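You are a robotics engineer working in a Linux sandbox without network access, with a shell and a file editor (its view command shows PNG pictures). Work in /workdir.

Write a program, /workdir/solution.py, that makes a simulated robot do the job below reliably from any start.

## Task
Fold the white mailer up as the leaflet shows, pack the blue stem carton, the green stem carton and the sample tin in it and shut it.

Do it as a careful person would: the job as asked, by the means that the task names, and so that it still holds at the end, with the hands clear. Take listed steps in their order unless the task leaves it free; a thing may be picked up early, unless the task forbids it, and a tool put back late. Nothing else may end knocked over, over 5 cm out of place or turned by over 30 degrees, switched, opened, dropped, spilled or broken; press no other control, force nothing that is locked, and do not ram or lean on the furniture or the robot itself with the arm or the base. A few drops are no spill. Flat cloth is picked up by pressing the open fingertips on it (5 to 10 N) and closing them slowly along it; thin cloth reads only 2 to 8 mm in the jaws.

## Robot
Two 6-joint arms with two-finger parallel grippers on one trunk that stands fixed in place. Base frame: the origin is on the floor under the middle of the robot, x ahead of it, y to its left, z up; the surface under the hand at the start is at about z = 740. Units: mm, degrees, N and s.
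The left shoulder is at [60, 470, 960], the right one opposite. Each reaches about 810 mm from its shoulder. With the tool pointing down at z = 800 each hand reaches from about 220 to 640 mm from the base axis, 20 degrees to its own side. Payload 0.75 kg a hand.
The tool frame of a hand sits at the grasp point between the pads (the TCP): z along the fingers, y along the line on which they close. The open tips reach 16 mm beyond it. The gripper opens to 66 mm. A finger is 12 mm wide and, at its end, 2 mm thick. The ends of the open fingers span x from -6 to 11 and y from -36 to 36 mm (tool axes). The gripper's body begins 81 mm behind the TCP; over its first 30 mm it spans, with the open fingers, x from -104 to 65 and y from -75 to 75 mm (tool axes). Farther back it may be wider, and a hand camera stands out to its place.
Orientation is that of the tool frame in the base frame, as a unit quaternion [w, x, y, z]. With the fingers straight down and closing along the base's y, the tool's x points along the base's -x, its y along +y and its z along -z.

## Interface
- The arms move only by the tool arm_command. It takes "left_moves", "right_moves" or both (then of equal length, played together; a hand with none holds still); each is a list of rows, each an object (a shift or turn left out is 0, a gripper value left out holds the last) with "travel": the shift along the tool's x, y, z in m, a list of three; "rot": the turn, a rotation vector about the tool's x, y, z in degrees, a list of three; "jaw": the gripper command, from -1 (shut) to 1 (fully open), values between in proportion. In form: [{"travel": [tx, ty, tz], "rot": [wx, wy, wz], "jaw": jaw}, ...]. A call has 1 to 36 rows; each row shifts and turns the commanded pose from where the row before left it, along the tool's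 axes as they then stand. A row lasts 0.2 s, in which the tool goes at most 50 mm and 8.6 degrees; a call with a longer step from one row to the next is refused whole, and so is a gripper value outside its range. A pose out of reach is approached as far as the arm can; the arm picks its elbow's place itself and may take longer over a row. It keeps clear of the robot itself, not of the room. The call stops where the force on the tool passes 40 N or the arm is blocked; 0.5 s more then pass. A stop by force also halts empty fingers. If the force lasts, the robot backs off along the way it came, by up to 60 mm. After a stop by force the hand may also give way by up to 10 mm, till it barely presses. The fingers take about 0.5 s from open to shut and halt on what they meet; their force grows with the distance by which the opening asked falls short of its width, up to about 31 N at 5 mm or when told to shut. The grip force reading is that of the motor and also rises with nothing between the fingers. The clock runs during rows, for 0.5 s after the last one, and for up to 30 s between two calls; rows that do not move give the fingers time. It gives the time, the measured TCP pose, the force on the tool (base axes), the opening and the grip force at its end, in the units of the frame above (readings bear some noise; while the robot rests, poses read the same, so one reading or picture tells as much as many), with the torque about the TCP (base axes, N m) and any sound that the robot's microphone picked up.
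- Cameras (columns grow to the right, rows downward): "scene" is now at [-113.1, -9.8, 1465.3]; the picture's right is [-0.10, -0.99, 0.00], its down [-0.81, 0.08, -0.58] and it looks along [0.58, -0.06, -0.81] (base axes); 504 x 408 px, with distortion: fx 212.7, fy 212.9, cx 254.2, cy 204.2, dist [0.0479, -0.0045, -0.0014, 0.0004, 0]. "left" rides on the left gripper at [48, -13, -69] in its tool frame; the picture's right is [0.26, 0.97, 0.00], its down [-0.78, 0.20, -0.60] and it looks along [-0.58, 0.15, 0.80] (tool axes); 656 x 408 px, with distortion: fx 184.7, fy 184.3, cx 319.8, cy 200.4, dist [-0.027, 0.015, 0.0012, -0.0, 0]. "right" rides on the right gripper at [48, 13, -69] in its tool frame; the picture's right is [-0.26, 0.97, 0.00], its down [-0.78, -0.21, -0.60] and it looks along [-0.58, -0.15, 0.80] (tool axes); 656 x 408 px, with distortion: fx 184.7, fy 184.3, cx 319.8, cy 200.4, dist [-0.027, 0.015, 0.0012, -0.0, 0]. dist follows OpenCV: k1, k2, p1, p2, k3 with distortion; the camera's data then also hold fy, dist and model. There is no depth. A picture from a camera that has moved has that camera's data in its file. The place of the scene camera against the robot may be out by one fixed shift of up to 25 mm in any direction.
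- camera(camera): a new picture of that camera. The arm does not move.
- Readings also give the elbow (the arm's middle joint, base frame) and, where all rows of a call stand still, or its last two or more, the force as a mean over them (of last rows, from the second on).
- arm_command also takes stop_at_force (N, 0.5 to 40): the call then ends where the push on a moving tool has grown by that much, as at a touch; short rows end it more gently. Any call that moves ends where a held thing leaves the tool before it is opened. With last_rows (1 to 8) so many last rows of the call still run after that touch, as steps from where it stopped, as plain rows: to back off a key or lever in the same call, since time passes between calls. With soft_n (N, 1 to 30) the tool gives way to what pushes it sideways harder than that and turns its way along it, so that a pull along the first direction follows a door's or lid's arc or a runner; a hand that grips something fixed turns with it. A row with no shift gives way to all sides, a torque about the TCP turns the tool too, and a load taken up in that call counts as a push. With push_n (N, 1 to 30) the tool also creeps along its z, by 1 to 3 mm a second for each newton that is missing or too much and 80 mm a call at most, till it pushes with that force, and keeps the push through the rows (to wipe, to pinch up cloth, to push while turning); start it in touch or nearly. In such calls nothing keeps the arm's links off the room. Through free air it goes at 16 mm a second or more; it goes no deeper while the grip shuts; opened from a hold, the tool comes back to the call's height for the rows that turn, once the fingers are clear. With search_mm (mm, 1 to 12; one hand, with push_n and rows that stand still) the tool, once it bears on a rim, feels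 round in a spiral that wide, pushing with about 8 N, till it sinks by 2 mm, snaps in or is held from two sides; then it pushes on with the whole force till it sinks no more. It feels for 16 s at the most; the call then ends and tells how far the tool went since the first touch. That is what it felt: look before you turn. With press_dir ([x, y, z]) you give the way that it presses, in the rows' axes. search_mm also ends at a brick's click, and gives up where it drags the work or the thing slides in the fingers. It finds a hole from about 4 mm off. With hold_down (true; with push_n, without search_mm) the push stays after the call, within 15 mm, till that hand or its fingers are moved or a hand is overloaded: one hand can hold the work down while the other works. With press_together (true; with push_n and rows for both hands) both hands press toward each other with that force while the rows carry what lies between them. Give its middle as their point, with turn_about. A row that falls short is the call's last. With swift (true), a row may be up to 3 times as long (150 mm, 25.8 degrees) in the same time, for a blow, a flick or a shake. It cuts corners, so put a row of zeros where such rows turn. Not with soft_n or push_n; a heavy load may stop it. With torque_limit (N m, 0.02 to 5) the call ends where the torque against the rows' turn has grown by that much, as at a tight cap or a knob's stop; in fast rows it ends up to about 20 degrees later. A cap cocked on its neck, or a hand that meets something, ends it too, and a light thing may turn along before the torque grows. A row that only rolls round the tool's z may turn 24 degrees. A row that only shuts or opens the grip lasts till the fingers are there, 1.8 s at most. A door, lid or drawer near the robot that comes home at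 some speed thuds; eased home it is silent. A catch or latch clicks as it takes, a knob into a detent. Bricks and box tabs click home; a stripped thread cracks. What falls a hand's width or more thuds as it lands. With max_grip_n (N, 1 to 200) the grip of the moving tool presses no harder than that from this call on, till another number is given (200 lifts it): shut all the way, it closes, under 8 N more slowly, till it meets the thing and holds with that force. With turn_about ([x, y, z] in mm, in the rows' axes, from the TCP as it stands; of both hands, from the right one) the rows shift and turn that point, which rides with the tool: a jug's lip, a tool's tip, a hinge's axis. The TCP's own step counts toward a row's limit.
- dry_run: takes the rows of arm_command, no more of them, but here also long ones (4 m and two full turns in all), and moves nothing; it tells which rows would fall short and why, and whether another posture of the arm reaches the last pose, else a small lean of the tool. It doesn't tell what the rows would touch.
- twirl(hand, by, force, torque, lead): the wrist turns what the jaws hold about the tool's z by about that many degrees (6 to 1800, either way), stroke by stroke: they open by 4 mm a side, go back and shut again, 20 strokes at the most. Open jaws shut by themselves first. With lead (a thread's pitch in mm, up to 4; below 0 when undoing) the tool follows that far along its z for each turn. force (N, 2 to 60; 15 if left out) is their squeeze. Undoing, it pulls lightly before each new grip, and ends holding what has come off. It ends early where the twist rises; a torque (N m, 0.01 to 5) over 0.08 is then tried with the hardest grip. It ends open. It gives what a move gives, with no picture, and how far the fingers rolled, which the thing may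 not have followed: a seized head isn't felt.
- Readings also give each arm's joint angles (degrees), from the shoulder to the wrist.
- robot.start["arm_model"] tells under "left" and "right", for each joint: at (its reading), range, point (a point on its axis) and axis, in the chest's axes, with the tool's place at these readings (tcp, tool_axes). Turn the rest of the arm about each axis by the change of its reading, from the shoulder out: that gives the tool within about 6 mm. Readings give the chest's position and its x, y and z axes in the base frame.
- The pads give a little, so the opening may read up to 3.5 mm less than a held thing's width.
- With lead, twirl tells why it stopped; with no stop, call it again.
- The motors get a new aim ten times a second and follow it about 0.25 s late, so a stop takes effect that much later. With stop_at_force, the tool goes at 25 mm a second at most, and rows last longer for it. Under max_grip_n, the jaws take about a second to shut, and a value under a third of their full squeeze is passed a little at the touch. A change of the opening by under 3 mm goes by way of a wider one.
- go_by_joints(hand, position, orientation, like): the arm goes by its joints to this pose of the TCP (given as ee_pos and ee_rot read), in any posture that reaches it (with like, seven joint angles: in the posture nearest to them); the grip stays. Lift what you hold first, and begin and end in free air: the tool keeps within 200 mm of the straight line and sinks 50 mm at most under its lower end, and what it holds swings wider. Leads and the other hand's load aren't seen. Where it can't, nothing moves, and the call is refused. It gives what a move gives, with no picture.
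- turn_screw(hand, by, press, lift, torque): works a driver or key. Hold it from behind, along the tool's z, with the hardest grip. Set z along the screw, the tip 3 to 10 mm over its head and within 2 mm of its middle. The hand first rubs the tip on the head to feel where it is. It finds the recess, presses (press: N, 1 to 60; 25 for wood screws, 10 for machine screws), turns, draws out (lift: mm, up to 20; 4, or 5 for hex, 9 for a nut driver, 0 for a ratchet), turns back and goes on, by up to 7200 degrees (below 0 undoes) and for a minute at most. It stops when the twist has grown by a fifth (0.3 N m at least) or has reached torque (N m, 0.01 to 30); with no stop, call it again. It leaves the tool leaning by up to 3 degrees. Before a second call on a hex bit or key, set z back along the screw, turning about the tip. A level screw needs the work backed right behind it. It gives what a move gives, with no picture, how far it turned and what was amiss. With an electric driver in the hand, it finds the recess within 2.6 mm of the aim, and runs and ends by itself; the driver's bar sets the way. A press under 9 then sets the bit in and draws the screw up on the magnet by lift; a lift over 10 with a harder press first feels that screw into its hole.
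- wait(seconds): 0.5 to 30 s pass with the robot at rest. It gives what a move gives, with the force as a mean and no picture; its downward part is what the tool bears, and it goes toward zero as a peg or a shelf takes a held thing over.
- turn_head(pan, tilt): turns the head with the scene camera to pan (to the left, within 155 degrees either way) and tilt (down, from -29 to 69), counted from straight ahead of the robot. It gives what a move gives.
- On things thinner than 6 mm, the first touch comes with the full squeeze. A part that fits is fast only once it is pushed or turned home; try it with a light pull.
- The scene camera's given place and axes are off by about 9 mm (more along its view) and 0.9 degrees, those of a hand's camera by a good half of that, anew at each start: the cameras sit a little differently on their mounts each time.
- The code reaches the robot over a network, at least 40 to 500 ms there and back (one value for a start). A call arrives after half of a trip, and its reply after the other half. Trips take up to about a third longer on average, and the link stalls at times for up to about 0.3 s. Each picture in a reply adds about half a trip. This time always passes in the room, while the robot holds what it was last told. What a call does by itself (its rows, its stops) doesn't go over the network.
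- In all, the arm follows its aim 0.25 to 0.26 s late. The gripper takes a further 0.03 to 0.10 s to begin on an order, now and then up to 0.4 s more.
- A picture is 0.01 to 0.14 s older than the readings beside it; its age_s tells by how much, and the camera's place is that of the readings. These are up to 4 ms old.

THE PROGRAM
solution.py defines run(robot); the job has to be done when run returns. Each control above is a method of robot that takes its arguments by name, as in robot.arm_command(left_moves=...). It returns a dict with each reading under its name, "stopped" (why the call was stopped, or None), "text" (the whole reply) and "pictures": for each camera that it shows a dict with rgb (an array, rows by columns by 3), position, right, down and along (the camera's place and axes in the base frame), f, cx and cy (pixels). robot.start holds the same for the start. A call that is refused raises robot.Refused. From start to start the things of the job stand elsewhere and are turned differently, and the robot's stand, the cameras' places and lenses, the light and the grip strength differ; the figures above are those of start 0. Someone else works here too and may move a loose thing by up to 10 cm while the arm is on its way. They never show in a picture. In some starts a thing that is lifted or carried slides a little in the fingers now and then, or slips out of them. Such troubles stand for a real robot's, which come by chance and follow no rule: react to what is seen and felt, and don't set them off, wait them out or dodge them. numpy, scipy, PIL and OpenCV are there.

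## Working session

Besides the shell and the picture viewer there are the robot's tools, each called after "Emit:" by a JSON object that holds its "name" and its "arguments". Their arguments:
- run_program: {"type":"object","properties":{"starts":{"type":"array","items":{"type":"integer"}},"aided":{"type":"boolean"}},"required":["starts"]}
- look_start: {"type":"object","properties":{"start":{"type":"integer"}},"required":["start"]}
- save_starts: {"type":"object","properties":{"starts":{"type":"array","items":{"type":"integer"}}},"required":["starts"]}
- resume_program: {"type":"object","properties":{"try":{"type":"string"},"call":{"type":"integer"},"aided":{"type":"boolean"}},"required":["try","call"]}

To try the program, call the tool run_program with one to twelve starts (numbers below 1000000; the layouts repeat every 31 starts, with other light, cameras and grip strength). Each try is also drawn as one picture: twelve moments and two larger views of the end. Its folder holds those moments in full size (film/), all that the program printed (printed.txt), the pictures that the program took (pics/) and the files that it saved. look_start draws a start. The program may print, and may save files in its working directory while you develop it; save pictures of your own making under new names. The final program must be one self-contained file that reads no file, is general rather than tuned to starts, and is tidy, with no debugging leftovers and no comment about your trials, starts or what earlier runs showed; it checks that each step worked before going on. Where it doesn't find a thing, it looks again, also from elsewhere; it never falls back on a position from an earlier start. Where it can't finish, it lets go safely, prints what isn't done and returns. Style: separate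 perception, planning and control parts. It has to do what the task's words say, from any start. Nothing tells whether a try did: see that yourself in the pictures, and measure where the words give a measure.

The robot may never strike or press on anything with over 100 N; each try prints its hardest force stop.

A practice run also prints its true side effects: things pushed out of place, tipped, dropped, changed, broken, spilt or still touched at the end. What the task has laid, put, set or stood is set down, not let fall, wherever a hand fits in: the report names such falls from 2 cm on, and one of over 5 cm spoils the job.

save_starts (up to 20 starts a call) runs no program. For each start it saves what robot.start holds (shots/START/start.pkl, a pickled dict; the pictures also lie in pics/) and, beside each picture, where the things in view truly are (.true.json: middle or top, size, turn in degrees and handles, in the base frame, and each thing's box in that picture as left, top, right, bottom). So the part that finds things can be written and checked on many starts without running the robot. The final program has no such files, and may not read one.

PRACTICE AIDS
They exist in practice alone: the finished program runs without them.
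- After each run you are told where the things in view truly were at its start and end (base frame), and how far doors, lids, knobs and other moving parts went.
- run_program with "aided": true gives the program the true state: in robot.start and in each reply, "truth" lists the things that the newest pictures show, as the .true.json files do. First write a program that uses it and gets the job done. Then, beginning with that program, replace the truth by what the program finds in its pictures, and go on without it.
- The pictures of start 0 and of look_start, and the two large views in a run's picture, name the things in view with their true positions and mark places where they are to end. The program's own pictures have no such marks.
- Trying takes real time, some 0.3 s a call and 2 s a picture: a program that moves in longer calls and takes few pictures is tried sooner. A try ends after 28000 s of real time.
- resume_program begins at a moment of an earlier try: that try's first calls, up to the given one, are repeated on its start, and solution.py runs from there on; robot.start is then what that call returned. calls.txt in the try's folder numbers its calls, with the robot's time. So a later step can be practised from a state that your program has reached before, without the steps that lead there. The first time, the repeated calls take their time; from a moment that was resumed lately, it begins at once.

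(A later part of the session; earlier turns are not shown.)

```bash
cd /workdir && cat src/70_job.py
```

```text
# ======================================================================
# The job: its steps
# ======================================================================


class Job:
    """The steps of the leaflet; each is repeated until the cameras show that it has worked."""

    def __init__(self, robot):
        self.work = Workplace(robot)
        self.hands = self.work.hands
        self.troubles = StepFailed, robot.Refused
        self.locked = set()
        self.laid_straight = self.lid_pressed = False

    @property
    def mailer(self):
        return self.work.mailer

    def steps(self):
        """What each step is for, the test of it, and the action with its arguments."""
        def folded(name, angle):
            return lambda: self.mailer[name] >= angle

        def packed(thing):
            return lambda: thing.place is not None and lies_clear_inside(self.mailer, thing)

        work = self.work
        yield "find the mailer", lambda: work.calibrated, work.calibrate
        for thing in work.things:
            yield f"put the {thing.name} aside", functools.partial(self.is_aside, thing), self.put_aside, thing
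        yield "lay the blank straight", lambda: self.laid_straight, self.lay_straight
        for wall in ("back", "front"):
            yield f"raise the {wall} wall", folded(wall, 37), self.raise_wall, wall
        for wall in ("back", "front"):
            yield f"stand the {wall} wall up", folded(wall, 84), self.crease_wall, wall
        for side in ("right", "left"):
            for wall in ("back", "front"):
                yield f"fold the {side} {wall} ear in", folded(f"{side} {wall} ear", 72), self.fold_ear, side, wall
            yield f"lock the {side} side wall", functools.partial(self.locked.__contains__, side), self.close_side, side
        for thing in work.things:
            yield f"fetch the {thing.name} from behind the lid", functools.partial(self.is_at_hand, thing), self.fetch, thing
        yield "bend the lid back", lambda: self.mailer["lid"] < -37, self.bend_lid_back
        first, second, tin = work.things
        yield f"pack the {first.name}", packed(first), self.pack, first
        yield f"push the {first.name} to the back", functools.partial(self.is_at_back, first), self.push_to_back, first
        for thing in (second, tin):
            yield f"pack the {thing.name}", packed(thing), self.pack, thing
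        yield "crease the tuck flap", lambda: self.mailer["tuck"] > 58 and self.mailer["lid"] > -12, self.crease_tuck
        for side in HANDS:
            yield f"fold the {side} wing in", folded(f"{side} wing", 85), self.fold_wing, side
        yield "lower the lid", folded("lid", 40), self.lower_lid
        yield "tuck the flap in", folded("lid", 70), self.tuck_flap_in
        yield "press the lid home", self.is_shut, self.press_lid

    def do(self, what, is_done, action, *arguments):
        leeway = WORKABLE
        for _ in range(ATTEMPTS):
            if is_done():
                return
            try:
                self.keep_home(leeway)
                action(*arguments)
            except self.troubles as trouble:
                print(f"Trouble while trying to {what}: {trouble}")
                self.recover()
                leeway = NEAR
        if not is_done():
            raise StepFailed(f"{ATTEMPTS} attempts were not enough")

    def free_hands(self):
        """Let go of everything and take the hands away."""
        for hand in sorted(HANDS, key=lambda hand: self.work.holds[hand] is not None):
            with contextlib.suppress(*self.troubles):
                self.work.let_go(hand)
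                arm = self.hands[hand]
                if distance(arm.goal_pose, parking_pose(hand)) > 20:
                    self.hands.grip(hand, arm.opening + 10, max_grip_n=200)
                    self.work.back_off(hand, 70)
            with contextlib.suppress(*self.troubles):
                if self.mailer is not None:
                    self.work.park(hand)

    def recover(self):
        """After a mishap: take the hands away and look at the whole mailer afresh."""
        self.free_hands()
        if self.work.calibrated:
            with contextlib.suppress(*self.troubles):
                self.work.look("scene")
                for hand in HANDS:
                    self.work.approach(hand, shifted(viewpoint(self.mailer, hand), 30 * UP), FULL_OPENING)
                loose = [name for name in self.work.look(*HANDS, "scene").doubts() if not self.is_fixed(name)]
                if loose:
                    self.work.look(*HANDS, "scene", expect={name: (-55, self.mailer[name], 105) for name in loose})

    def is_fixed(self, crease):
        if crease in WAY:
            return bool(self.locked)
        return crease.split()[0] in self.locked and "wing" not in crease

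    # ---- making room

    def is_aside(self, thing):
        return thing.place is not None and not is_in_the_way(self.mailer, thing.block())

    def put_aside(self, thing):
        work = self.work
        if thing.place is None:
            work.search(thing)
        if not self.is_aside(thing):
            hand = work.pick_up(thing)
            place = waiting_place(self.mailer, thing, work.blocks(thing))
            work.carry(hand, thing, lambda: place, thing.width + 20)

    def is_home(self, leeway):
        shift, twist = leeway
        return distance(self.mailer.frame, Mailer(HOME).frame) < shift and abs(self.mailer["yaw"] - HOME["yaw"]) < twist

    def slide_home(self, leeway):
        """Draw the mailer over the table under the fingertips of both hands."""
        def plan():
            return {hand: sliding_pose(self.mailer, hand, hands[hand].model) for hand in HANDS}

        work, hands = self.work, self.hands
        for _ in range(4):
            far = {hand: (shifted(spot, 45 * UP), opening) for hand, (spot, opening) in plan().items()
                   if np.linalg.norm(difference(hands[hand].goal_pose, shifted(spot, 45 * UP))) > 35}
            for hand in sorted(far, key=lambda hand: work.holds[hand] is None):
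                work.approach(hand, *far[hand])
            if far:
                work.look(*HANDS, "scene")
            spots = {hand: spot for hand, (spot, _) in plan().items()}
            motion = next_slide(self.mailer, work.blocks()).frame @ inverse(self.mailer.frame)
            hands.follow({hand: [shifted(spots[hand], 7 * UP)] for hand in HANDS})
            for hand in self.locked:
                hands.settle(hand, 1.5, 2)
            hands.follow({hand: [spots[hand]] for hand in HANDS}, pace=3, push=-9 * UP)
            hands.follow({hand: [motion @ spots[hand]] for hand in HANDS}, pace=6, push=-9 * UP)
            hands.follow({hand: [shifted(motion @ spots[hand], height * UP) for height in (15, 45)] for hand in HANDS})
            work.look(*HANDS, "scene")
            if self.is_home(leeway):
                return

    def lay_straight(self):
        self.slide_home(EXACT)
        self.laid_straight = self.is_home(EXACT)

    def keep_home(self, leeway):
        """Bring a mailer that has strayed back to where both hands reach all of it."""
        if self.laid_straight and not self.is_home(leeway) and not any(10 < self.mailer[f"{side} outer"] < 80 for side in HANDS):
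            self.slide_home(NEAR)

    # ---- front and back walls

    def raise_wall(self, wall):
        """Curl a wall's ear up, slide a finger under it to the wall, and lift the wall."""
        work, hands, ear, way = self.work, self.hands, f"right {wall} ear", WAY[wall]
        work.hold_down("left", *{"back": ((5, 5), (27, -55, 125)), "front": ((10, 6), (37, 0, 180))}[wall], force=15.5)
        work.brace("left")
        for _ in range(4):
            if self.mailer[ear] < 6.5 and self.mailer[wall] < 10:
                work.lift_edge("right", ear, 38, 8)
                work.withdraw("right", 70)
                work.look("right", expect={ear: (-1, 15, 30)})
        if self.mailer[ear] < 6.5 and self.mailer[wall] < 10:
            return
        mailer, y, inward = self.mailer, WEDGE_Y[wall], -self.mailer.frame[:3, 0]
        work.approach("right", wedging(mailer, 145, way * 88, 40), FULL_OPENING)
        hands.move("right", wedging(mailer, 142, way * 88, 8))
        hands.move("right", wedging(mailer, 141, way * 88, 1.5), pace=3)
        hands.settle("right", 1.5)
        hands.move("right", wedging(mailer, 122, way * 90, 2), pace=4)
        if (hands["right"].goal_pose - hands["right"].pose)[:3, 3] @ inward < 8:
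            hands.move("right", wedging(mailer, 100, y, 2.5), wedging(mailer, 80, y, 2.5), wedging(mailer, 73, y, 3),
                       pace=4, push=[0 * UP, 0 * UP, 2 * UP + 4 * inward])
            x = np.clip((inverse(mailer.frame) @ hands["right"].pose)[0, 3] + 14, 72, 78)
            angles = angles_between(15, 100)
            pushes = [folding_force(mailer.changed({wall: angle}), wall, wall, (x, y)) + (x - 72) * inward for angle in angles]
            hands.move("right", *[prying(mailer, wall, angle, x) for angle in angles], pace=3, push=pushes)
            hands.rest(SETTING_TIME)
            hands.move("right", *[prying(mailer, wall, angle, 72) for angle in angles_between(100, 45)], pace=6)
        work.back_off("right", 90)
        work.inspect("right", {wall: (-1, 50, 75), ear: (-1, 16, 35)})

    def crease_wall(self, wall):
        """Lay a wall nearly flat on the floor, so that it springs back to upright."""
        work, hands = self.work, self.hands
        work.hold_down("left", (145, 0), (40, 0, 180), height=60)
        stroke = wall_stroke(self.mailer, wall)
        if wall == "back":
            path, pushes = laying_back_wall(self.mailer)
            work.approach("right", shifted(path[0], 60 * self.mailer.frame[:3, 0] + 30 * UP), 0)
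            hands.move("right", path[0])
            hands.move("right", *path, pace=7, push=pushes)
            self.flatten(stroke)
            hands.move("right", *path[::-1][:6], pace=15)
            work.back_off("right", 60)
        else:
            start = stroke.pose(self.mailer[wall] - 8)
            work.approach("right", shifted(start, 100 * UP), 0)
            hands.move("right", start)
            work.push_round(stroke, self.mailer[wall], 140, pace=3)
            work.ease_off(stroke, self.flatten(stroke), 80)
            work.withdraw("right", 110)
        other = "front" if wall == "back" else "back"
        expect = {wall: (30, 91, 110), other: (30, self.mailer[other], 105)}
        expect.update({f"{side} {wall} ear": (-55, -20, 25) for side in HANDS})
        work.mailer = self.mailer.changed({name: likely for name, (_, likely, _) in expect.items()})
        work.approach("right", viewpoint(self.mailer, "right"), FULL_OPENING)
        work.look(*HANDS, "scene", expect=expect)

    def flatten(self, stroke):
        """Press a wall down step by step, as its crease gives way; tell the angle last aimed at."""
        arm = self.hands[stroke.hand]
        for angle in (145, 148, 150, 152, 153, 154, 156, 158, 160):
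            self.hands.move(stroke.hand, stroke.pose(angle), pace=1, push=-12 * UP)
            if wall_angle(self.mailer, stroke.name, arm.pose) > 150:
                break
        self.hands.rest(SETTING_TIME)
        return angle

    # ---- ears and side walls

    def hold_for_side(self, side):
        if OTHER[side] in self.locked:
            self.work.hold_by_side(OTHER[side])
        else:
            self.work.hold_down(OTHER[side], (52, -12), (26, -15, 90), 30, 170)

    def loose_walls(self):
        return {} if self.locked else {wall: (55, self.mailer[wall], 105) for wall in WAY}

    def fold_ear(self, side, wall):
        work, name = self.work, f"{side} {wall} ear"
        if work.holds[side] is not None:
            work.approach(side, viewpoint(self.mailer, side), FULL_OPENING)
            work.look(side, "scene", expect={f"{side} {each} ear": (-55, self.mailer[f"{side} {each} ear"], 30) for each in WAY})
        self.hold_for_side(side)
        farthest = {"back": 141, "front": 150}[wall] + 5 * (self.mailer[name] > 40)
        work.crease(ear_stroke(self.mailer, side, wall), 14, farthest, 65)
        work.inspect(side, {name: (-45, 87, 115), **self.loose_walls()})

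    def right_walls(self, side, least):
        """Push the front and back walls upright where they lean outward."""
        work, mailer = self.work, self.mailer
        leaning_walls = [wall for wall in ("back", "front") if mailer[wall] < least]
        for wall in leaning_walls:
            start = righting(mailer, side, wall, mailer[wall], 8)
            work.approach(side, backed(start, 60), 0)
            self.hands.move(side, start)
            self.hands.move(side, *[righting(mailer, side, wall, angle) for angle in angles_between(mailer[wall], 97)], pace=6)
            self.hands.rest(1)
            self.hands.move(side, righting(mailer, side, wall, 80, 8), backed(start, 60), pace=8)
            work.mailer = self.mailer.changed({wall: 89})
        if leaning_walls:
            work.approach(side, viewpoint(self.mailer, side), FULL_OPENING)
            work.look(side, "scene", expect={wall: (60, self.mailer[wall], 105) for wall in WAY})

    def close_side(self, side):
        """Lift a side, roll its inner wall over the ears and rock it until its tabs click home."""
        work, outer = self.work, f"{side} outer"
        self.hold_for_side(side)
        self.right_walls(side, 86)
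        work.brace(OTHER[side])
        for _ in range(3):
            if self.mailer[outer] < 28:
                work.lift_edge(side, outer, 80, 7)
                self.hands.move(side, shifted(self.hands[side].goal_pose, 20 * UP + 70 * SIDE[side] * self.mailer.frame[:3, 0]))
                work.inspect(side, {outer: (-1, 33, 65), **self.loose_walls()})
        if self.mailer[outer] >= 28:
            self.right_walls(side, 84)
            self.roll_side(side)
            self.lock_side(side)
            self.check_side(side)

    def roll_side(self, side):
        work, hands, mailer = self.work, self.hands, self.mailer
        hem = min(mailer[f"{side} top"] + mailer[f"{side} inner"], 135)
        poses, openings = zip(*standing_side_up(mailer, side, hem))
        work.approach(side, shifted(poses[0], 70 * UP), openings[0])
        hands.move(side, poses[0])
        hands.move(side, *poses[1:], pace=5, opening=openings[1:])
        hems = [angle for angle in range(30, 131, 20) if angle > hem + 10] + [150]
        poses, openings = zip(*[rolling(mailer, side, 90, angle) for angle in hems])
        hands.move(side, *poses, pace=3, opening=openings, push=[rolling_force(mailer, side, angle) for angle in hems])

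    def lock_side(self, side):
        hands, clicks = self.hands, self.hands.clicks
        hands.move(side, clamping_side(self.mailer, side, 76, 6), pace=3, opening=[30])
        hands.move(side, clamping_side(self.mailer, side, 85, 3), pace=1.5, opening=[0])
        hands.grip(side, 0)
        for tilt in (-5, 3, -5, 3, -6, 5, -7, 6):
            if hands.clicks < clicks + 2 and hands[side].opening < 20:
                hands.move(side, clamping_side(self.mailer, side, 85, tilt))
        hands.move(side, clamping_side(self.mailer, side, 85, 0))
        hands.close_gently(side, min(hands[side].opening + 22, FULL_OPENING))
        self.work.withdraw(side, 110)

    def check_side(self, side):
        """A side is locked if its tabs have clicked and it stays upright; otherwise it springs half open."""
        work, (outer, top, inner) = self.work, (f"{side} {part}" for part in ("outer", "top", "inner"))
        if self.hands.clicks:
            work.mailer = self.mailer.changed({top: 81, inner: 98, f"{side} back ear": 90, f"{side} front ear": 90})
            work.inspect(side, {outer: (30, 90, 95)})
        if self.hands.clicks and self.mailer[outer] > 84:
            self.locked.add(side)
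            self.hands.clicks = 0
        else:
            work.mailer = self.mailer.changed({top: 48})
            work.inspect(side, {outer: (30, 55, 95), inner: (0, 60, 105), **self.loose_walls()})

    # ---- packing

    def is_at_hand(self, thing):
        return thing.place is not None and not is_behind_lid(self.mailer, thing)

    def fetch(self, thing):
        work = self.work
        if thing.place is None:
            work.search(thing)
        if not self.is_at_hand(thing):
            hand = work.pick_up(thing)
            place = place_beside(self.mailer, hand)
            work.carry(hand, thing, lambda: place, thing.width + 20)

    def bend_lid_back(self):
        """The upright lid would stand in the way of a hand that reaches to the floor."""
        self.work.hold_by_side("right")
        self.work.crease(lid_back_stroke(self.mailer, "left"), 8, -76, -32)
        self.work.inspect("left", {"lid": (-70, -46, 10)})

    def pack(self, thing):
        """The cartons go side by side on the floor, and the tin goes on top of them."""
        work = self.work
        if thing.place is None:
            work.search(thing)
        work.park(OTHER[work.nearest_hand(thing.place[:3, 3])])
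        hand = work.pick_up(thing)
        work.look("scene")
        first, second, _ = work.things
        if thing.is_round:
            x, y, _ = apply(inverse(self.mailer.frame), (first.place + second.place)[:3, 3] / 2)
            spot = np.clip(x, -20, 20), np.clip(y, 0, 8), HALF_THICK + first.height
        else:
            spot = 0, 2 if thing is first else -8, HALF_THICK
        work.carry(hand, thing, lambda: self.mailer.frame @ pose(spot), thing.width + 5)
        work.look(hand, "scene")

    def is_at_back(self, carton):
        return apply(inverse(self.mailer.frame), carton.block())[:, 1].mean() > FLOOR_Y - carton.width / 2 - 8

    def push_to_back(self, carton):
        def at(y, z):
            return nudging(self.mailer, "left", (x, y, z))

        work, hands = self.work, self.hands
        corners = apply(inverse(self.mailer.frame), carton.block())
        x, near, far = corners[:, 0].mean(), max(corners[:, 1].min() - 8, -24), FLOOR_Y - carton.width - 5
        work.approach("left", at(near, 90), 0)
        hands.move("left", at(near, 30))
        hands.settle("left", 1.5)
        hands.move("left", at(near, 10), at(far, 10), pace=4)
        hands.settle("left", 1.5, 1)
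        hands.move("left", at(far - 6, 12), at(0, 100), pace=15)
        hands.grip("left", FULL_OPENING)
        work.look("left", "scene")
        work.spot("left", carton, self.mailer.frame[:3, 3], carton.place[2, 3])

    # ---- shutting

    def crease_tuck(self):
        """Pinch the tuck flap from the side, stand the lid up by it and fold it over."""
        work, hands = self.work, self.hands
        work.hold_by_front("right")
        mailer, lid, tuck = self.mailer, self.mailer["lid"], self.mailer["tuck"]
        work.approach("left", pinching_tuck(mailer, "left", lid, tuck, -30), 50)
        hands.move("left", pinching_tuck(mailer, "left", lid, tuck))
        hands.settle("left")
        hands.close_gently("left", 0)
        states = [(angle, tuck) for angle in angles_between(lid, 4)] + [(4, angle) for angle in angles_between(tuck, 124)]
        hands.move("left", *[pinching_tuck(mailer, "left", *state) for state in states + [(10, 124), (16, 124)]], pace=5)
        hands.rest(SETTING_TIME)
        states = [(8, 124)] + [(1, angle) for angle in angles_between(124, 74)]
        hands.move("left", *[pinching_tuck(mailer, "left", *state) for state in states], pace=6)
        hands.close_gently("left", 36)
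        work.back_off("left", 80)
        work.inspect("left", {"tuck": (-5, 72, 105), "lid": (-50, 0, 25)})

    def fold_wing(self, side):
        work, name = self.work, f"{side} wing"
        work.approach(side, viewpoint(self.mailer, side), FULL_OPENING)
        work.look(side, "scene", expect={name: (-25, self.mailer[name], self.mailer[name] + 25)})
        work.hold_by_front(OTHER[side])
        work.crease(wing_stroke(self.mailer, side), 16, 148 + 2 * (self.mailer[name] > 40), 60)
        work.inspect(side, {name: (-5, 88, 115), "lid": (-25, self.mailer["lid"], 25)})

    def lower_lid(self):
        self.work.hold_by_side("left", BESIDE_LID)
        self.work.crease(lid_down_stroke(self.mailer, "right"), 6, 78, 35)
        self.work.inspect("right", {"lid": (-15, 46, 70)})

    def tuck_flap_in(self):
        """Bend the tuck flap under the lid with one finger while the other presses the lid down."""
        work, hands = self.work, self.hands
        work.hold_by_side("left", BESIDE_LID)
        mailer = self.mailer
        start = straddling(mailer, "right", mailer["lid"], mailer["tuck"], 34, 12)[0]
        work.approach("right", backed(start, 70), FULL_OPENING)
        hands.move("right", backed(start, 3))
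        hands.settle("right")
        poses, openings, pushes = zip(*[straddling(mailer, "right", *state) for state in TUCKING])
        hands.move("right", *poses, pace=2.5, push=pushes, opening=openings)
        hands.move("right", *[pressing_lid(mailer, "right", angle) for angle in (72, 80, 86, 89)],
                   pace=2.5, push=np.outer((4, 5, 6, 7), -UP), opening=[LID_PRESS_OPENING] * 4)
        work.withdraw("right", 150)
        work.approach("right", viewpoint(self.mailer, "right"), FULL_OPENING)
        work.look("right", "scene", expect={"lid": (30, 85, 96), "tuck": (60, 92, 110)})

    def is_shut(self):
        return self.lid_pressed and self.mailer["back"] + self.mailer["lid"] > 177

    def press_lid(self):
        """Hold the lid down till its crease has taken, and draw it forward so that the flap wedges."""
        work, hands = self.work, self.hands
        work.hold_by_side("left", BESIDE_LID)
        mailer = self.mailer.changed({"back": 90})
        angles = angles_between(min(self.mailer["back"] + self.mailer["lid"] - 96, 80), 90)
        work.approach("right", shifted(pressing_lid(mailer, "right", angles[0]), 40 * UP), LID_PRESS_OPENING)
        hands.move("right", pressing_lid(mailer, "right", angles[0]))
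        hands.move("right", *[pressing_lid(mailer, "right", angle) for angle in angles],
                   pace=2.5, push=np.linspace(0 * UP, -10 * UP, len(angles)))
        hands.lean_on("right", -12 * UP - 6 * mailer.frame[:3, 1])
        hands.rest(25)
        hands.lean_on("right", -3 * UP - 2 * mailer.frame[:3, 1])
        work.withdraw("right", 120)
        self.lid_pressed = True
        for hand in ("right", "left"):
            work.approach(hand, viewpoint(self.mailer, hand), FULL_OPENING)
        work.mailer = self.mailer.changed({"back": 90})
        work.look(*HANDS, "scene", expect={"lid": (30, 90, 96), "tuck": (60, 89, 110)})


def run(robot):
    job = Job(robot)
    steps = list(job.steps())
    try:
        while steps:
            job.do(*steps[0])
            steps.pop(0)
        print("The mailer is folded, packed and shut.")
    except StepFailed as trouble:
        print(f"Stopped, since {trouble}. Not done: " + "; ".join(step[0] for step in steps) + ".")
    finally:
        job.free_hands()
```

```bash
cd /workdir && cat src/00_head.py src/10_card.py src/15_things.py
```

```text
"""Fold the white mailer, pack two stem cartons and a tin in it, and shut it.

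The file has five parts: models (the card and the arms), perception, control,
planning, and the job itself.  Lengths are in mm, angles in degrees, forces in N.
"""
import contextlib
import copy
import functools
import re

import cv2
import numpy as np
from scipy.ndimage import gaussian_filter, gaussian_filter1d, map_coordinates, maximum_filter1d
from scipy.optimize import least_squares
from scipy.spatial import ConvexHull
from scipy.spatial.distance import cdist
from scipy.spatial.transform import Rotation

TABLE_Z = 740.0
TABLE_CORNERS = (200.0, -640.0), (720.0, 260.0)
STAND_X, STAND_Z = 200.0, 833.0  # the upper front edge of the robot's own stand
HANDS = ("left", "right")
OTHER = {"left": "right", "right": "left"}
X_AXIS, Y_AXIS, UP = np.eye(3)
RAD = np.pi / 180
ATTEMPTS = 5


class StepFailed(Exception):
    """A step of the job could not be done."""


def unit(v):
    v = np.asarray(v, float)
    return v / np.maximum(np.linalg.norm(v, axis=-1, keepdims=True), 1e-9)


def dot(a, b):
    return (a * b).sum(-1)


def turn(vector):
    """Rotation matrix of a rotation vector in degrees."""
    return cv2.Rodrigues(np.asarray(vector, float) * RAD)[0]


def turn_vector(matrix):
    return Rotation.from_matrix(matrix).as_rotvec() / RAD


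def pose(position=(0, 0, 0), rotation=np.eye(3)):
    result = np.eye(4)
    result[:3, :3], result[:3, 3] = rotation, position
    return result


def inverse(frame):
    return pose(-frame[:3, 3] @ frame[:3, :3], frame[:3, :3].T)


def apply(frame, points):
    return np.asarray(points, float) @ frame[:3, :3].T + frame[:3, 3]


def nudged(frame, step):
    """The frame shifted by step[:3] and turned in place by step[3:]."""
    return pose(frame[:3, 3] + step[:3], turn(step[3:]) @ frame[:3, :3])


def difference(frame, other):
    """The step that nudges `other` onto `frame`."""
    return np.r_[frame[:3, 3] - other[:3, 3], turn_vector(frame[:3, :3] @ other[:3, :3].T)]


def shifted(frame, shift):
    return pose(frame[:3, 3] + shift, frame[:3, :3])


def backed(frame, length):
    return shifted(frame, -length * frame[:3, 2])


def distance(frame, other):
    return np.linalg.norm((frame - other)[:3, 3])


def heading(angle):
    return np.array([np.cos(angle * RAD), np.sin(angle * RAD), 0.0])


def bearing(vector):
    return np.arctan2(vector[1], vector[0]) / RAD


def blend(table, key):
    """A table's value at a key, interpolated between its entries."""
    keys = sorted(table)
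    return np.apply_along_axis(lambda values: np.interp(key, keys, values), 0, [table[each] for each in keys])[()]


def wrapped(angle, period=360.0):
    return (angle + period / 2) % period - period / 2


def cuboid(xs, ys, zs):
    return np.array([(x, y, z) for x in xs for y in ys for z in zs], float)


def filled(block, count):
    """Points on the lines between all corners of a block."""
    share = np.linspace(0, 1, count)[:, None, None, None]
    return np.unique((share * block[:, None] + (1 - share) * block[None]).reshape(-1, 3).round(3), axis=0)
# ======================================================================
# Models: the mailer
# ======================================================================
# The mailer's frame lies in the middle of its floor: x to the right, y toward
# the lid, z up.  Outlines and creases are given on the flat blank.

HALF_THICK = 1.5
FLOOR_X, FLOOR_Y, WALL = 88.3, 54.0, 63.0
EAR_X, INNER_X, LID_X = 84.8, 81.6, 77.0
LID_LENGTH, TUCK_LENGTH, INNER_LENGTH = 105.3, 57.0, 61.8
CREASE_STRENGTH = 1.8  # N mm of torque for each mm of a crease
SETTING_TIME = 4.0  # seconds for which a fold is held to take
SIDE = {"left": -1, "right": 1}


class Panel:
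    """A rigid panel that turns about its crease with its parent; 90 is folded."""

    def __init__(self, parent, pivot, axis, outline):
        self.parent = parent
        self.pivot, self.axis = np.r_[pivot, 0.0], np.r_[axis, 0.0]
        outline = np.array(outline, float)
        anticlockwise = cv2.contourArea(outline.astype(np.float32), True) > 0
        self.outline = outline if anticlockwise else outline[::-1]
        hull = cv2.convexHull(self.outline.astype(np.float32))[:, 0].astype(float)
        self.normals = unit(np.roll(hull, -1, 0) - hull)[:, ::-1] * (1, -1)
        self.offsets = (self.normals * hull).sum(1)

    def outside_by(self, points):
        return (points[..., :2] @ self.normals.T - self.offsets).max(-1)


def build_panels():
    def both_halves(half):
        return half + [(-x, y) for x, y in reversed(half)]

    lid_y = FLOOR_Y + WALL
    tuck_y = lid_y + LID_LENGTH
    panels = {
        "floor": Panel(None, (0, 0), (0, 0), both_halves([(FLOOR_X, -FLOOR_Y), (FLOOR_X, FLOOR_Y)])),
        "front": Panel("floor", (0, -FLOOR_Y), (-1, 0), both_halves(
            [(3.5, -107), (8.5, -111), (10.5, -117), (EAR_X, -117), (EAR_X, -FLOOR_Y)])),
        "back": Panel("floor", (0, FLOOR_Y), (1, 0), both_halves([(EAR_X, FLOOR_Y), (EAR_X, lid_y)])),
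        "lid": Panel("back", (0, lid_y), (1, 0), both_halves([(LID_X, lid_y), (LID_X, tuck_y)])),
        "tuck": Panel("lid", (0, tuck_y), (1, 0), both_halves(
            [(73, tuck_y), (72.3, 262), (65.6, 273.6), (55, 279.2)])),
    }
    ear = [(EAR_X, 57.2), (131, 57.2), (135.1, 61), (135.1, 99.2), (110, 113.7), (EAR_X, 115.3)]
    wing = [(LID_X, 119), (88, 121.7), (100, 127.9), (111, 137.1), (122, 150.3), (131.2, 164),
            (131.2, 196.8), (LID_X, 215.4)]
    strips = [("outer", "floor", FLOOR_X, 55.6, 151.5, 55.6), ("top", "outer", 151.5, 51.8, 158.2, 51.6),
              ("inner", "top", 158.2, 51.6, 220.0, 48.7)]
    for side, sign in SIDE.items():
        axis = (0, -sign)
        for wall, way in (("front", -1), ("back", 1)):
            panels[f"{side} {wall} ear"] = Panel(wall, (sign * EAR_X, 0), axis, np.multiply(ear, (sign, way)))
        panels[f"{side} wing"] = Panel("lid", (sign * LID_X, 0), axis, np.multiply(wing, (sign, 1)))
        for name, parent, x0, y0, x1, y1 in strips:
            outline = np.multiply([(x0, -y0), (x1, -y1), (x1, y1), (x0, y0)], (sign, 1))
            parent = parent if parent == "floor" else f"{side} {parent}"
            panels[f"{side} {name}"] = Panel(parent, (sign * x0, 0), axis, outline)
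    return panels


PANELS = build_panels()
SLOTS = [np.array([(-2.3, -11.2), (-2.3, 11.2), (2.3, 11.2), (2.3, -11.2)]) + (x, y)
         for x in (-81.9, 81.9) for y in (-28.4, 28.4)]
PLACE = ("x", "y", "z", "roll", "pitch", "yaw")
CREASES = tuple(PANELS)[1:]
FREEDOMS = PLACE + CREASES


class Mailer(dict):
    """Where the mailer lies and how far each of its creases is folded."""

    def __init__(self, values=()):
        super().__init__(dict.fromkeys(FREEDOMS, 0.0), z=TABLE_Z + HALF_THICK)
        self.update(values)

    def changed(self, values):
        return Mailer({**self, **values})

    @property
    def frame(self):
        rotation = turn((self["roll"], self["pitch"], 0)) @ turn(UP * self["yaw"])
        return pose((self["x"], self["y"], self["z"]), rotation)

    def panel_frames(self):
        """For each panel, the map from the flat blank to the world."""
        frames = {"floor": self.frame}
        for name in CREASES:
            panel = PANELS[name]
            rotation = turn(panel.axis * self[name])
            frames[name] = frames[panel.parent] @ pose(panel.pivot - rotation @ panel.pivot, rotation)
        return frames
# ======================================================================
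# Models: the things to pack
# ======================================================================


class Thing:
    """A carton or the tin; its place is the middle of its underside, with x along its length."""

    def __init__(self, name, size, colour=None):
        self.name, self.colour, self.place = name, colour, None
        self.length, self.width, self.height = size

    @property
    def is_round(self):
        return self.length == self.width

    def block(self, place=None):
        if self.is_round:
            corners = [heading(angle) * self.width / 2 + UP * z for angle in range(0, 360, 45) for z in (0, self.height)]
        else:
            corners = cuboid((-0.5, 0.5), (-0.5, 0.5), (0, 1)) * (self.length, self.width, self.height)
        return apply(self.place if place is None else place, corners)


def things_to_pack():
    return [Thing("blue stem carton", (100, 34, 18), "blue"), Thing("green stem carton", (100, 34, 18), "green"),
            Thing("sample tin", (41, 41, 17))]
```

```bash
cd /workdir && cat src/55_folds.py src/57_table.py
```

```text
# ======================================================================
# Planning: the folds
# ======================================================================
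# Spots, leans and headings are given as for the right hand.

WAY = {"front": -1, "back": 1}


class Stroke:
    """The way of shut fingers that push a panel round its crease.

    Tables give, against the panel's angle, the spot that is touched, the hand's lean, the
    share of the folding force that the arm aims ahead for, and how other creases give way.
    """

    def __init__(self, mailer, hand, name, spots, leans, effort, giving=(), face=-1):
        self.mailer, self.hand, self.name, self.face = mailer, hand, name, face
        self.spots, self.leans, self.effort, self.giving = spots, leans, effort, dict(giving)

    def spot(self, angle):
        return blend(self.spots, angle) * (SIDE[self.hand], 1)

    def state(self, angle):
        return self.mailer.changed({self.name: angle, **{name: blend(table, angle) for name, table in self.giving.items()}})

    def pose(self, angle):
        return touching(self.state(angle), self.name, self.spot(angle), leaning(self.hand, *blend(self.leans, angle)), self.face)

    def force(self, angle):
        return -self.face * blend(self.effort, angle) * folding_force(self.state(angle), self.name, self.name, self.spot(angle))


def wall_stroke(mailer, wall):
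    if wall == "back":
        return Stroke(mailer, "right", wall, {0: (10, 110)}, {0: (22, 20, 180)}, {0: 1})
    return Stroke(mailer, "right", wall, {0: (-42, -108)}, {0: (12, -50, 180)}, {60: 0, 100: 1, 135: 1.2, 150: 1.3})


def ear_stroke(mailer, hand, wall):
    name = f"{hand} {wall} ear"
    leans = {"back": {0: (50, 5, 152), 90: (48, -6, 160), 148: (46, -17, 155)},
             "front": {0: (38, 10, 170), 90: (42, -5, 185), 148: (25, 0, 180)}}[wall]
    giving = {wall: {min(mailer[name], 20): mailer[wall], 40: 93, 90: 89, 148: 80} if mailer[name] < 40 else {0: mailer[wall]}}
    # The fingers climb on a front ear, which keeps its lower edge from jamming on the floor.
    spots = {"back": {0: (123, 80)}, "front": {-15: (124, -69), 70: (123, -82), 110: (123, -80)}}[wall]
    return Stroke(mailer, hand, name, spots, leans, {0: 0, 140: 1.4}, giving)


def wing_stroke(mailer, hand):
    name = f"{hand} wing"
    sway = {0: 0, 15: 9, 60: 6, 90: 0, 140: -7} if mailer[name] < 30 else {mailer[name]: 0, 140: -7}
    return Stroke(mailer, hand, name, {0: (118, 160)}, {0: (55, 28, 180), 90: (55, 10, 180), 148: (58, 0, 180)},
                  {0: 0, 40: 1}, {"lid": {angle: mailer["lid"] + by for angle, by in sway.items()}})


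def lid_back_stroke(mailer, hand):
    return Stroke(mailer, hand, "lid", {0: (55, 200)}, {-65: (36, -60, 300), 0: (42, -90, 320)}, {-15: 1, 0: 0}, face=1)


def lid_down_stroke(mailer, hand):
    return Stroke(mailer, hand, "lid", {0: (26, 210)}, {0: (62, 19, 270), 60: (25, 10, 270)}, {0: 0, 10: 1})


def wall_angle(mailer, wall, hand_pose):
    """The angle at which a wall stands when the fingertips bear on its outer face."""
    _, y, z = (inverse(mailer.frame) @ hand_pose)[:3, 3]
    return bearing((WAY[wall] * y - FLOOR_Y, z)) + 2.7


def viewpoint(mailer, hand):
    """A hand's pose from which its camera sees the walls or, once the tuck flap is creased, the lid."""
    if mailer["tuck"] > 40:
        return mailer.frame @ pose((SIDE[hand] * 180, -55, 145), leaning(hand, 60, 14, 180))
    height = 110 if not 40 < mailer[f"{hand} outer"] < 80 else 150
    return mailer.frame @ pose((SIDE[hand] * 190, 0, height), leaning(hand, 35, 0, 180))


def at_edge(mailer, name, angle, press, opening, twist=8.0, roll=0.0):
    """The hand's pose with the pad of its outer finger against the free edge of an ear or a side."""
    hand, part = name.split()[:2]
    spot, way = ((220, -4), 1) if part == "outer" else ((135.1, WAY[part] * 75), -1)
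    edge, outward = np.r_[spot, -HALF_THICK] * (SIDE[hand], 1, 1), SIDE[hand] * X_AXIS
    rotation = turn(X_AXIS * way * roll) @ turn(SIDE[hand] * UP * way * twist) @ leaning(hand, 6, 0, 270)
    depth = np.clip(apply(mailer.panel_frames()[name], edge)[2] - TABLE_Z, 0, 12)
    point = apply(mailer.changed({name: angle}).panel_frames()[name], edge - press * outward)
    return backed(fingertip_at(point, mailer.frame[:3, :3] @ rotation, opening, mailer.frame[:3, :3] @ outward), -depth)


def edge_path(mailer, name, last, press, opening):
    """Poses that carry a free edge up.

    The fingertip catches the edge by one corner only.  Just off the table it rocks,
    so that its other corner steps down past the edge and takes it over.
    """
    low = mailer[name] + (9 if "ear" in name else 4)
    states = [(low, 8, 0), (low, 8, 16), (low, -8, 16)] + [(angle, -3, 10) for angle in angles_between(low + 7, last)]
    return [at_edge(mailer, name, angle, press, opening, twist, roll) for angle, twist, roll in states]


WEDGE_STANCE = attitude((-1.45, 0, -1), -Y_AXIS)
WEDGE_Y = {"front": -109, "back": 103}


def wedging(mailer, x, y, z):
    """The right hand's pose with the tip of its lower finger at a point, ready to slide under the card."""
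    return mailer.frame @ fingertip_at(np.array((x, y, z), float), WEDGE_STANCE, FULL_OPENING, -UP)


def prying(mailer, wall, angle, x):
    """The right hand's pose with its lower finger behind a rising wall."""
    rotation = turn(X_AXIS * WAY[wall] * 0.6 * max(0, angle - 15)) @ WEDGE_STANCE
    return touching(mailer.changed({wall: angle}), wall, (x, WEDGE_Y[wall]), rotation, opening=FULL_OPENING)


def laying_back_wall(mailer):
    """Poses that hook the right hand behind the lid and lay it over with the back wall, and their pushes."""
    def hook(back, gap=13):
        frame = mailer.changed({"back": back, "lid": mailer["lid"] + (back - first) / 5}).panel_frames()["tuck"]
        rotation = mailer.frame[:3, :3] @ leaning("right", *blend({40: (58, HOME["yaw"] - mailer["yaw"] - 26), 90: (32, 0)}, back))
        return pose(apply(frame, (48, 279.2, -HALF_THICK)) + 36 * rotation[:, 2] + gap * mailer.frame[:3, 1], rotation)

    first = mailer["back"]
    path = [hook(first, 26)] + [hook(back) for back in angles_between(first, max(first, 90), 15)]
    path += [touching(mailer.changed({"back": back, "lid": lid}), name, (10, y), leaning("right", 22, 20))
             for back, lid, name, y in ((115, 8, "tuck", 234), (124, 8, "lid", 204), (134, 6, "lid", 164),
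                                        (141, 3, "lid", 129), (143, 0, "back", 110))]
    return path, np.outer([0] * (len(path) - 4) + [1, 2, 4, 6], -UP)


def righting(mailer, hand, wall, angle, gap=0.0):
    """A hand's pose with its fingertips behind a wall that leans outward, or behind the lid on it."""
    name, spot, lean = {"front": ("front", (55, -110, -5.5), (30, 0, 180)), "back": ("lid", (62, 215, -9.5), (42, 10, 180))}[wall]
    point = apply(mailer.changed({wall: angle}).panel_frames()[name], np.multiply(spot, (SIDE[hand], 1, 1)) - gap * UP)
    return pose(point, mailer.frame[:3, :3] @ leaning(hand, *lean))


def with_side(mailer, hand, outer, hem):
    return mailer.changed({f"{hand} outer": outer, f"{hand} top": hem / 2, f"{hand} inner": hem / 2})


def rolling(mailer, hand, outer, hem):
    """Pose and opening with one fingertip on the inner wall and the other behind the outer wall."""
    frame = inverse(mailer.frame) @ with_side(mailer, hand, outer, hem).panel_frames()[f"{hand} inner"]
    tip = apply(frame, (SIDE[hand] * 204, -7, -HALF_THICK - np.interp(hem, (0, 90), (2, 1))))
    tilt = np.interp(outer + hem, (190, 260), (22, 0))
    span = (FLOOR_X + HALF_THICK + WALL * np.cos(outer * RAD) - abs(tip[0])) / np.cos(tilt * RAD)
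    opening = FULL_OPENING if hem < 90 else min(FULL_OPENING, span)
    rotation = turn(X_AXIS * 11) @ leaning(hand, tilt, 0, np.interp(outer, (35, 60, 90), (50, 73, 90)))
    return mailer.frame @ fingertip_at(tip, rotation, opening, -SIDE[hand] * X_AXIS), opening


def rolling_force(mailer, hand, hem):
    inner = f"{hand} inner"
    return folding_force(with_side(mailer, hand, 90, hem), inner, inner, (SIDE[hand] * 204, 0)) * (1 if hem <= 90 else UP)


def hooking_side(mailer, hand, outer):
    """A hand's pose with its inner finger outside the free edge of a side that stands half up."""
    outward = SIDE[hand] * mailer.frame[:3, 0]
    edge = apply(mailer.changed({f"{hand} outer": outer}).panel_frames()[f"{hand} inner"], (SIDE[hand] * 220, 0, -HALF_THICK))
    return fingertip_at(edge + outward - 22 * UP, rolling(mailer, hand, outer, 0)[0][:3, :3], FULL_OPENING, -outward)


def standing_side_up(mailer, hand, hem):
    """Poses and openings that bring a half raised side upright, whether its inner wall is still flat or half rolled."""
    outer = mailer[f"{hand} outer"]
    if hem < 70:
        path = [(hooking_side(mailer, hand, angle), FULL_OPENING) for angle in angles_between(outer, 75, 12)]
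    else:
        path = [rolling(mailer, hand, angle, max(hem, 180 - angle)) for angle in angles_between(outer, 82, 12)]
    start = shifted(path[0][0], 11 * SIDE[hand] * mailer.frame[:3, 0]), path[0][1]
    return [start] + path + [rolling(mailer, hand, 90, hem + 10)]


def clamping_side(mailer, hand, x, tilt):
    """A hand's pose with its fingertips on both faces of a rolled side wall, low down but clear of the floor."""
    return mailer.frame @ pose((SIDE[hand] * x, -7, 10), turn(X_AXIS * 11) @ leaning(hand, tilt, 0, 90))


# Spot, lean and opening of a hand on top of a finished side wall.
ON_SIDE_WALL = (81.5, -18), (28, 0, 180), 48
BEFORE_WING = (81, -24), (36, 5, 180), 36
BESIDE_LID = (84, 0), (42, 0, 270), 0
STEEP_ON_SIDE = (84, -24), (25, 0, 90), 0


def pressing_side(mailer, hand, hold):
    spot, lean, opening = hold
    return shifted(pressing(mailer, hand, spot, leaning(hand, *lean), opening), (WALL - 0.5) * UP)


def astride_front(mailer, hand, height):
    """A hand's pose with its fingertips on both sides of the front wall; higher up it leans away from the lid."""
    rotation = turn(X_AXIS * min(16, 0.45 * height)) @ leaning(hand, 18, 0, 180)
    y = -FLOOR_Y - height * np.cos(mailer["front"] * RAD) + min(3, height / 10)
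    return shifted(pressing(mailer, hand, (-12, y), rotation, 0), height * UP)


def pinching_tuck(mailer, hand, lid, tuck, depth=30):
    """A hand's pose with the tuck flap between its fingers, which reach in from the side."""
    frame = mailer.changed({"lid": lid, "tuck": tuck}).panel_frames()["tuck"]
    return frame @ pose((SIDE[hand] * (72 - depth), 260, 0), attitude(-SIDE[hand] * X_AXIS, Y_AXIS))


# Angles of the lid and the tuck flap, the finger's depth on the flap, and the hand's tilt.
TUCKING = (50, 95, 34, 14), (51, 108, 34, 16), (52, 117, 34, 18), (58, 115, 33, 20), (63, 111, 30, 22), (68, 106, 25, 22)
LID_PRESS_OPENING = 50.0


def straddling(mailer, hand, lid, tuck, depth, tilt):
    """Pose, opening and push with one fingertip on the lid and the other that far down the tuck flap."""
    state = mailer.changed({"lid": lid, "tuck": tuck})
    frames, spot = state.panel_frames(), (SIDE[hand] * 20, PANELS["tuck"].pivot[1] + depth)
    rotation = mailer.frame[:3, :3] @ leaning(hand, tilt, -90, 180)
    across, normal = mailer.frame[:3, :3] @ turn(X_AXIS * tilt) @ Y_AXIS, frames["lid"][:3, 2]
    tip = apply(frames["tuck"], (*spot, -HALF_THICK))
    opening = (apply(frames["lid"], (0, 200, -HALF_THICK)) - tip) @ normal / (across @ normal)
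    push = (0.7 * folding_force(state, "tuck", "tuck", spot)
            + np.clip((lid - 50) / 20, 0, 1) * folding_force(state, "lid", "lid", (0, 175)))
    return pose(tip + across * opening / 2, rotation), opening, push


def pressing_lid(mailer, hand, angle):
    """A hand's pose with its rear finger on the lid and the other in front of the mailer."""
    y, tilt = blend({72: (190, 18), 80: (203, 14), 86: (205, 10)}, angle)
    return touching(mailer.changed({"lid": angle}), "lid", (SIDE[hand] * 20, y), leaning(hand, tilt, -90, 180),
                    opening=LID_PRESS_OPENING)
# ======================================================================
# Planning: where the blank and the things go
# ======================================================================

HOME = {"x": 383.0, "y": -10.0, "yaw": -91.0}  # where both hands reach all of the blank
EXACT, NEAR, WORKABLE = (6, 1.5), (10, 2.5), (22, 5)  # shifts and turns by which the mailer may be off it
HANDS_ROOM = (295.0, 135.0)  # half the size of the space that the hands need beside it
PASSING_X = 190.0  # how far from the mailer's middle things are carried past it
GRASP_HEIGHT, GRASP_LEAN = 5.0, 12.0


def gap_to_blank(mailer, block):
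    points = apply(inverse(mailer.frame), filled(block, 5))
    return min(panel.outside_by(points).min() for panel in PANELS.values())


def ways_home(mailer):
    """Sequences of places that lead the blank home: turning as it shifts, earlier, or later."""
    def place(shift, twist):
        shares = {"x": max(shift, twist), "y": shift, "yaw": twist}
        return mailer.changed({name: mailer[name] + share * (HOME[name] - mailer[name]) for name, share in shares.items()})

    return [[place(np.clip(share - bow * share * (1 - share), 0, 1), np.clip(share + bow * share * (1 - share), 0, 1))
             for share in np.linspace(0, 1, 9)] for bow in (0, 0.7, -0.7, 1.5, -1.5)]


def next_slide(mailer, blocks):
    """The place to slide the blank toward next; it is chosen too far, since the blank lags behind the fingers."""
    way = max(ways_home(mailer), key=lambda way: min([25] + [gap_to_blank(place, block) for place in way[2:] for block in blocks]))
    near = [place for place in way[2:] if distance(place.frame, mailer.frame) < 70 and abs(place["yaw"] - mailer["yaw"]) < 16]
    goal = near[-1] if near else way[1]
    return mailer.changed({name: mailer[name] + 1.12 * (goal[name] - mailer[name]) for name in HOME})


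def sliding_pose(mailer, hand, model):
    """Pose and opening of a hand with its fingertips on its own side of the mailer, flat or locked."""
    if mailer[f"{hand} outer"] > 80:
        hold = max((BESIDE_LID if mailer[f"{hand} wing"] > 60 else BEFORE_WING, STEEP_ON_SIDE),
                   key=lambda each: min(15, model.ease(shifted(pressing_side(mailer, hand, each), 45 * UP))))
        return pressing_side(mailer, hand, hold), hold[2]
    if max(mailer[name] for name in CREASES) > 8:
        return pressing(mailer, hand, (185, 0), leaning(hand, 15, 0, 270), 0), 0
    spots = apply(mailer.frame, np.multiply([(150, 0, 3), (120, 30, 3), (60, 90, 3)], (SIDE[hand], 1, 1)))
    spot = max(spots, key=lambda spot: min(spot[0], STAND_X + 105))
    outward = (spot - model.shoulder) * (1, 1, 0)
    return pose(spot, attitude(np.interp(np.linalg.norm(outward), (330, 480), (0.1, 0.33)) * unit(outward) - UP, -outward)), 30


def is_in_the_way(mailer, block):
    x, y, _ = np.abs(apply(inverse(Mailer(HOME).frame), filled(block, 5))).T
    return (((x < HANDS_ROOM[0]) & (y < HANDS_ROOM[1] - 20 * (block[0, 1] > 0))).any()
            or min(gap_to_blank(place, block) for place in ways_home(mailer)[0][(8 if block[0, 1] > 0 else 2):]) < 20)


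def waiting_place(mailer, thing, blocks):
    """A place out of the way: on the narrow left end of the table beside the lid, else the nearest free one."""
    if thing.place[1, 3] > HOME["y"]:
        return pose((HOME["x"] + 178, HOME["y"] + 180, TABLE_Z))
    places = [pose(point, thing.place[:3, :3]) for point in cuboid(range(300, 600, 20), range(-480, -310, 20), [TABLE_Z])]
    for place in sorted(places, key=lambda place: distance(place, thing.place)):
        if (not is_in_the_way(mailer, thing.block(shifted(place, 20 * Y_AXIS)))
                and all(cdist(filled(thing.block(place), 4), filled(block, 4)).min() > 40 for block in blocks)):
            return place
    raise StepFailed(f"there is no room for the {thing.name}")


def is_behind_lid(mailer, thing):
    """Whether the lid, bent back, would leave a hand no room to pick a thing up."""
    x, y, _ = (inverse(mailer.frame) @ thing.place)[:3, 3]
    return abs(x) < 215 and y > 40


def place_beside(mailer, hand):
    return mailer.frame @ pose((SIDE[hand] * (PASSING_X - 15), -30, -HALF_THICK), turn(UP * 90))


def grasp_pose(model, place):
    """The hand's pose that holds a thing across its width, leaning toward one of its ends."""
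    return max((place @ pose(GRASP_HEIGHT * UP, turn(Y_AXIS * lean) @ attitude(-UP, -X_AXIS))
                for lean in (-GRASP_LEAN, GRASP_LEAN)), key=lambda grasp: min(20, model.ease(grasp)))


def best_grasp(model, thing, obstacles):
    """A grasp with the camera toward the shoulder; on a round thing, turned as far as it takes to keep clear."""
    outward = (thing.place[:3, 3] - model.shoulder) * (1, 1, 0)
    if not thing.is_round:
        return grasp_pose(model, thing.place @ pose(rotation=turn(UP * 180 * (thing.place[:3, 0] @ outward < 0))))
    grasps = [grasp_pose(model, pose(thing.place[:3, 3], turn(UP * (bearing(outward) + angle))))
              for angle in (0, 25, -25, 50, -50, 75, -75)]
    return max(grasps, key=lambda grasp: min(20, hand_gap(grasp, FULL_OPENING, obstacles), 3 * model.ease(grasp)))


def handier_way_round(model, start, place, grip):
    """A place as it is or turned end for end, whichever the hand that holds the thing gets to more easily."""
    return max((place, place @ pose(rotation=turn(UP * 180))),
               key=lambda end: min(25, model.ease(end @ grip)) - abs(difference(end, start)[5]) / 20)


def carrying_path(mailer, hand, start, end):
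    """Places of a thing on its way: low over the table, leaning away from the lid's wing, and over the side wall."""
    def beside(x, y, z, like, lean=0):
        return pose(apply(mailer.frame, (SIDE[hand] * x, y, z)), turn(SIDE[hand] * lean * mailer.frame[:3, 1]) @ like[:3, :3])

    low, high = 30, WALL + 22
    (x, y, _), (end_x, end_y, _) = ((inverse(mailer.frame) @ place)[:3, 3] * (SIDE[hand], 1, 1) for place in (start, end))
    if mailer[f"{hand} outer"] < 45:
        return [shifted(start, low * UP), shifted(end, low * UP)]
    if abs(x) < FLOOR_X and abs(y) < FLOOR_Y:
        return [beside(x, y, high, start), beside(end_x, end_y, high, end)]
    path = [shifted(start, low * UP)]
    if y > 0:
        path += [beside(max(x, PASSING_X), y, low, start, 23 * (x < 250)), beside(PASSING_X, -25, low, start, 23)]
    if end_x > FLOOR_X:
        return path + [shifted(end, low * UP)]
    return path + [beside(PASSING_X, -15, low, end), beside(160, 0, high, end), beside(end_x, end_y, high, end)]


def nudging(mailer, hand, point):
    """A hand's pose in the mailer with the ridge on the back of its shut fingers at a point."""
    return mailer.frame @ pose(point - 4 * SIDE[hand] * X_AXIS, turn(X_AXIS * 8) @ leaning(hand, GRASP_LEAN, 0, 0))


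def lies_clear_inside(mailer, thing):
    """Whether a thing lies in the mailer and leaves room for the wings and the tuck flap."""
    x, y, _ = apply(inverse(mailer.frame), thing.block()).T
    return np.abs(x).max() < LID_X - 6 and -FLOOR_Y + 16 < y.min() and y.max() < FLOOR_Y + 5
```

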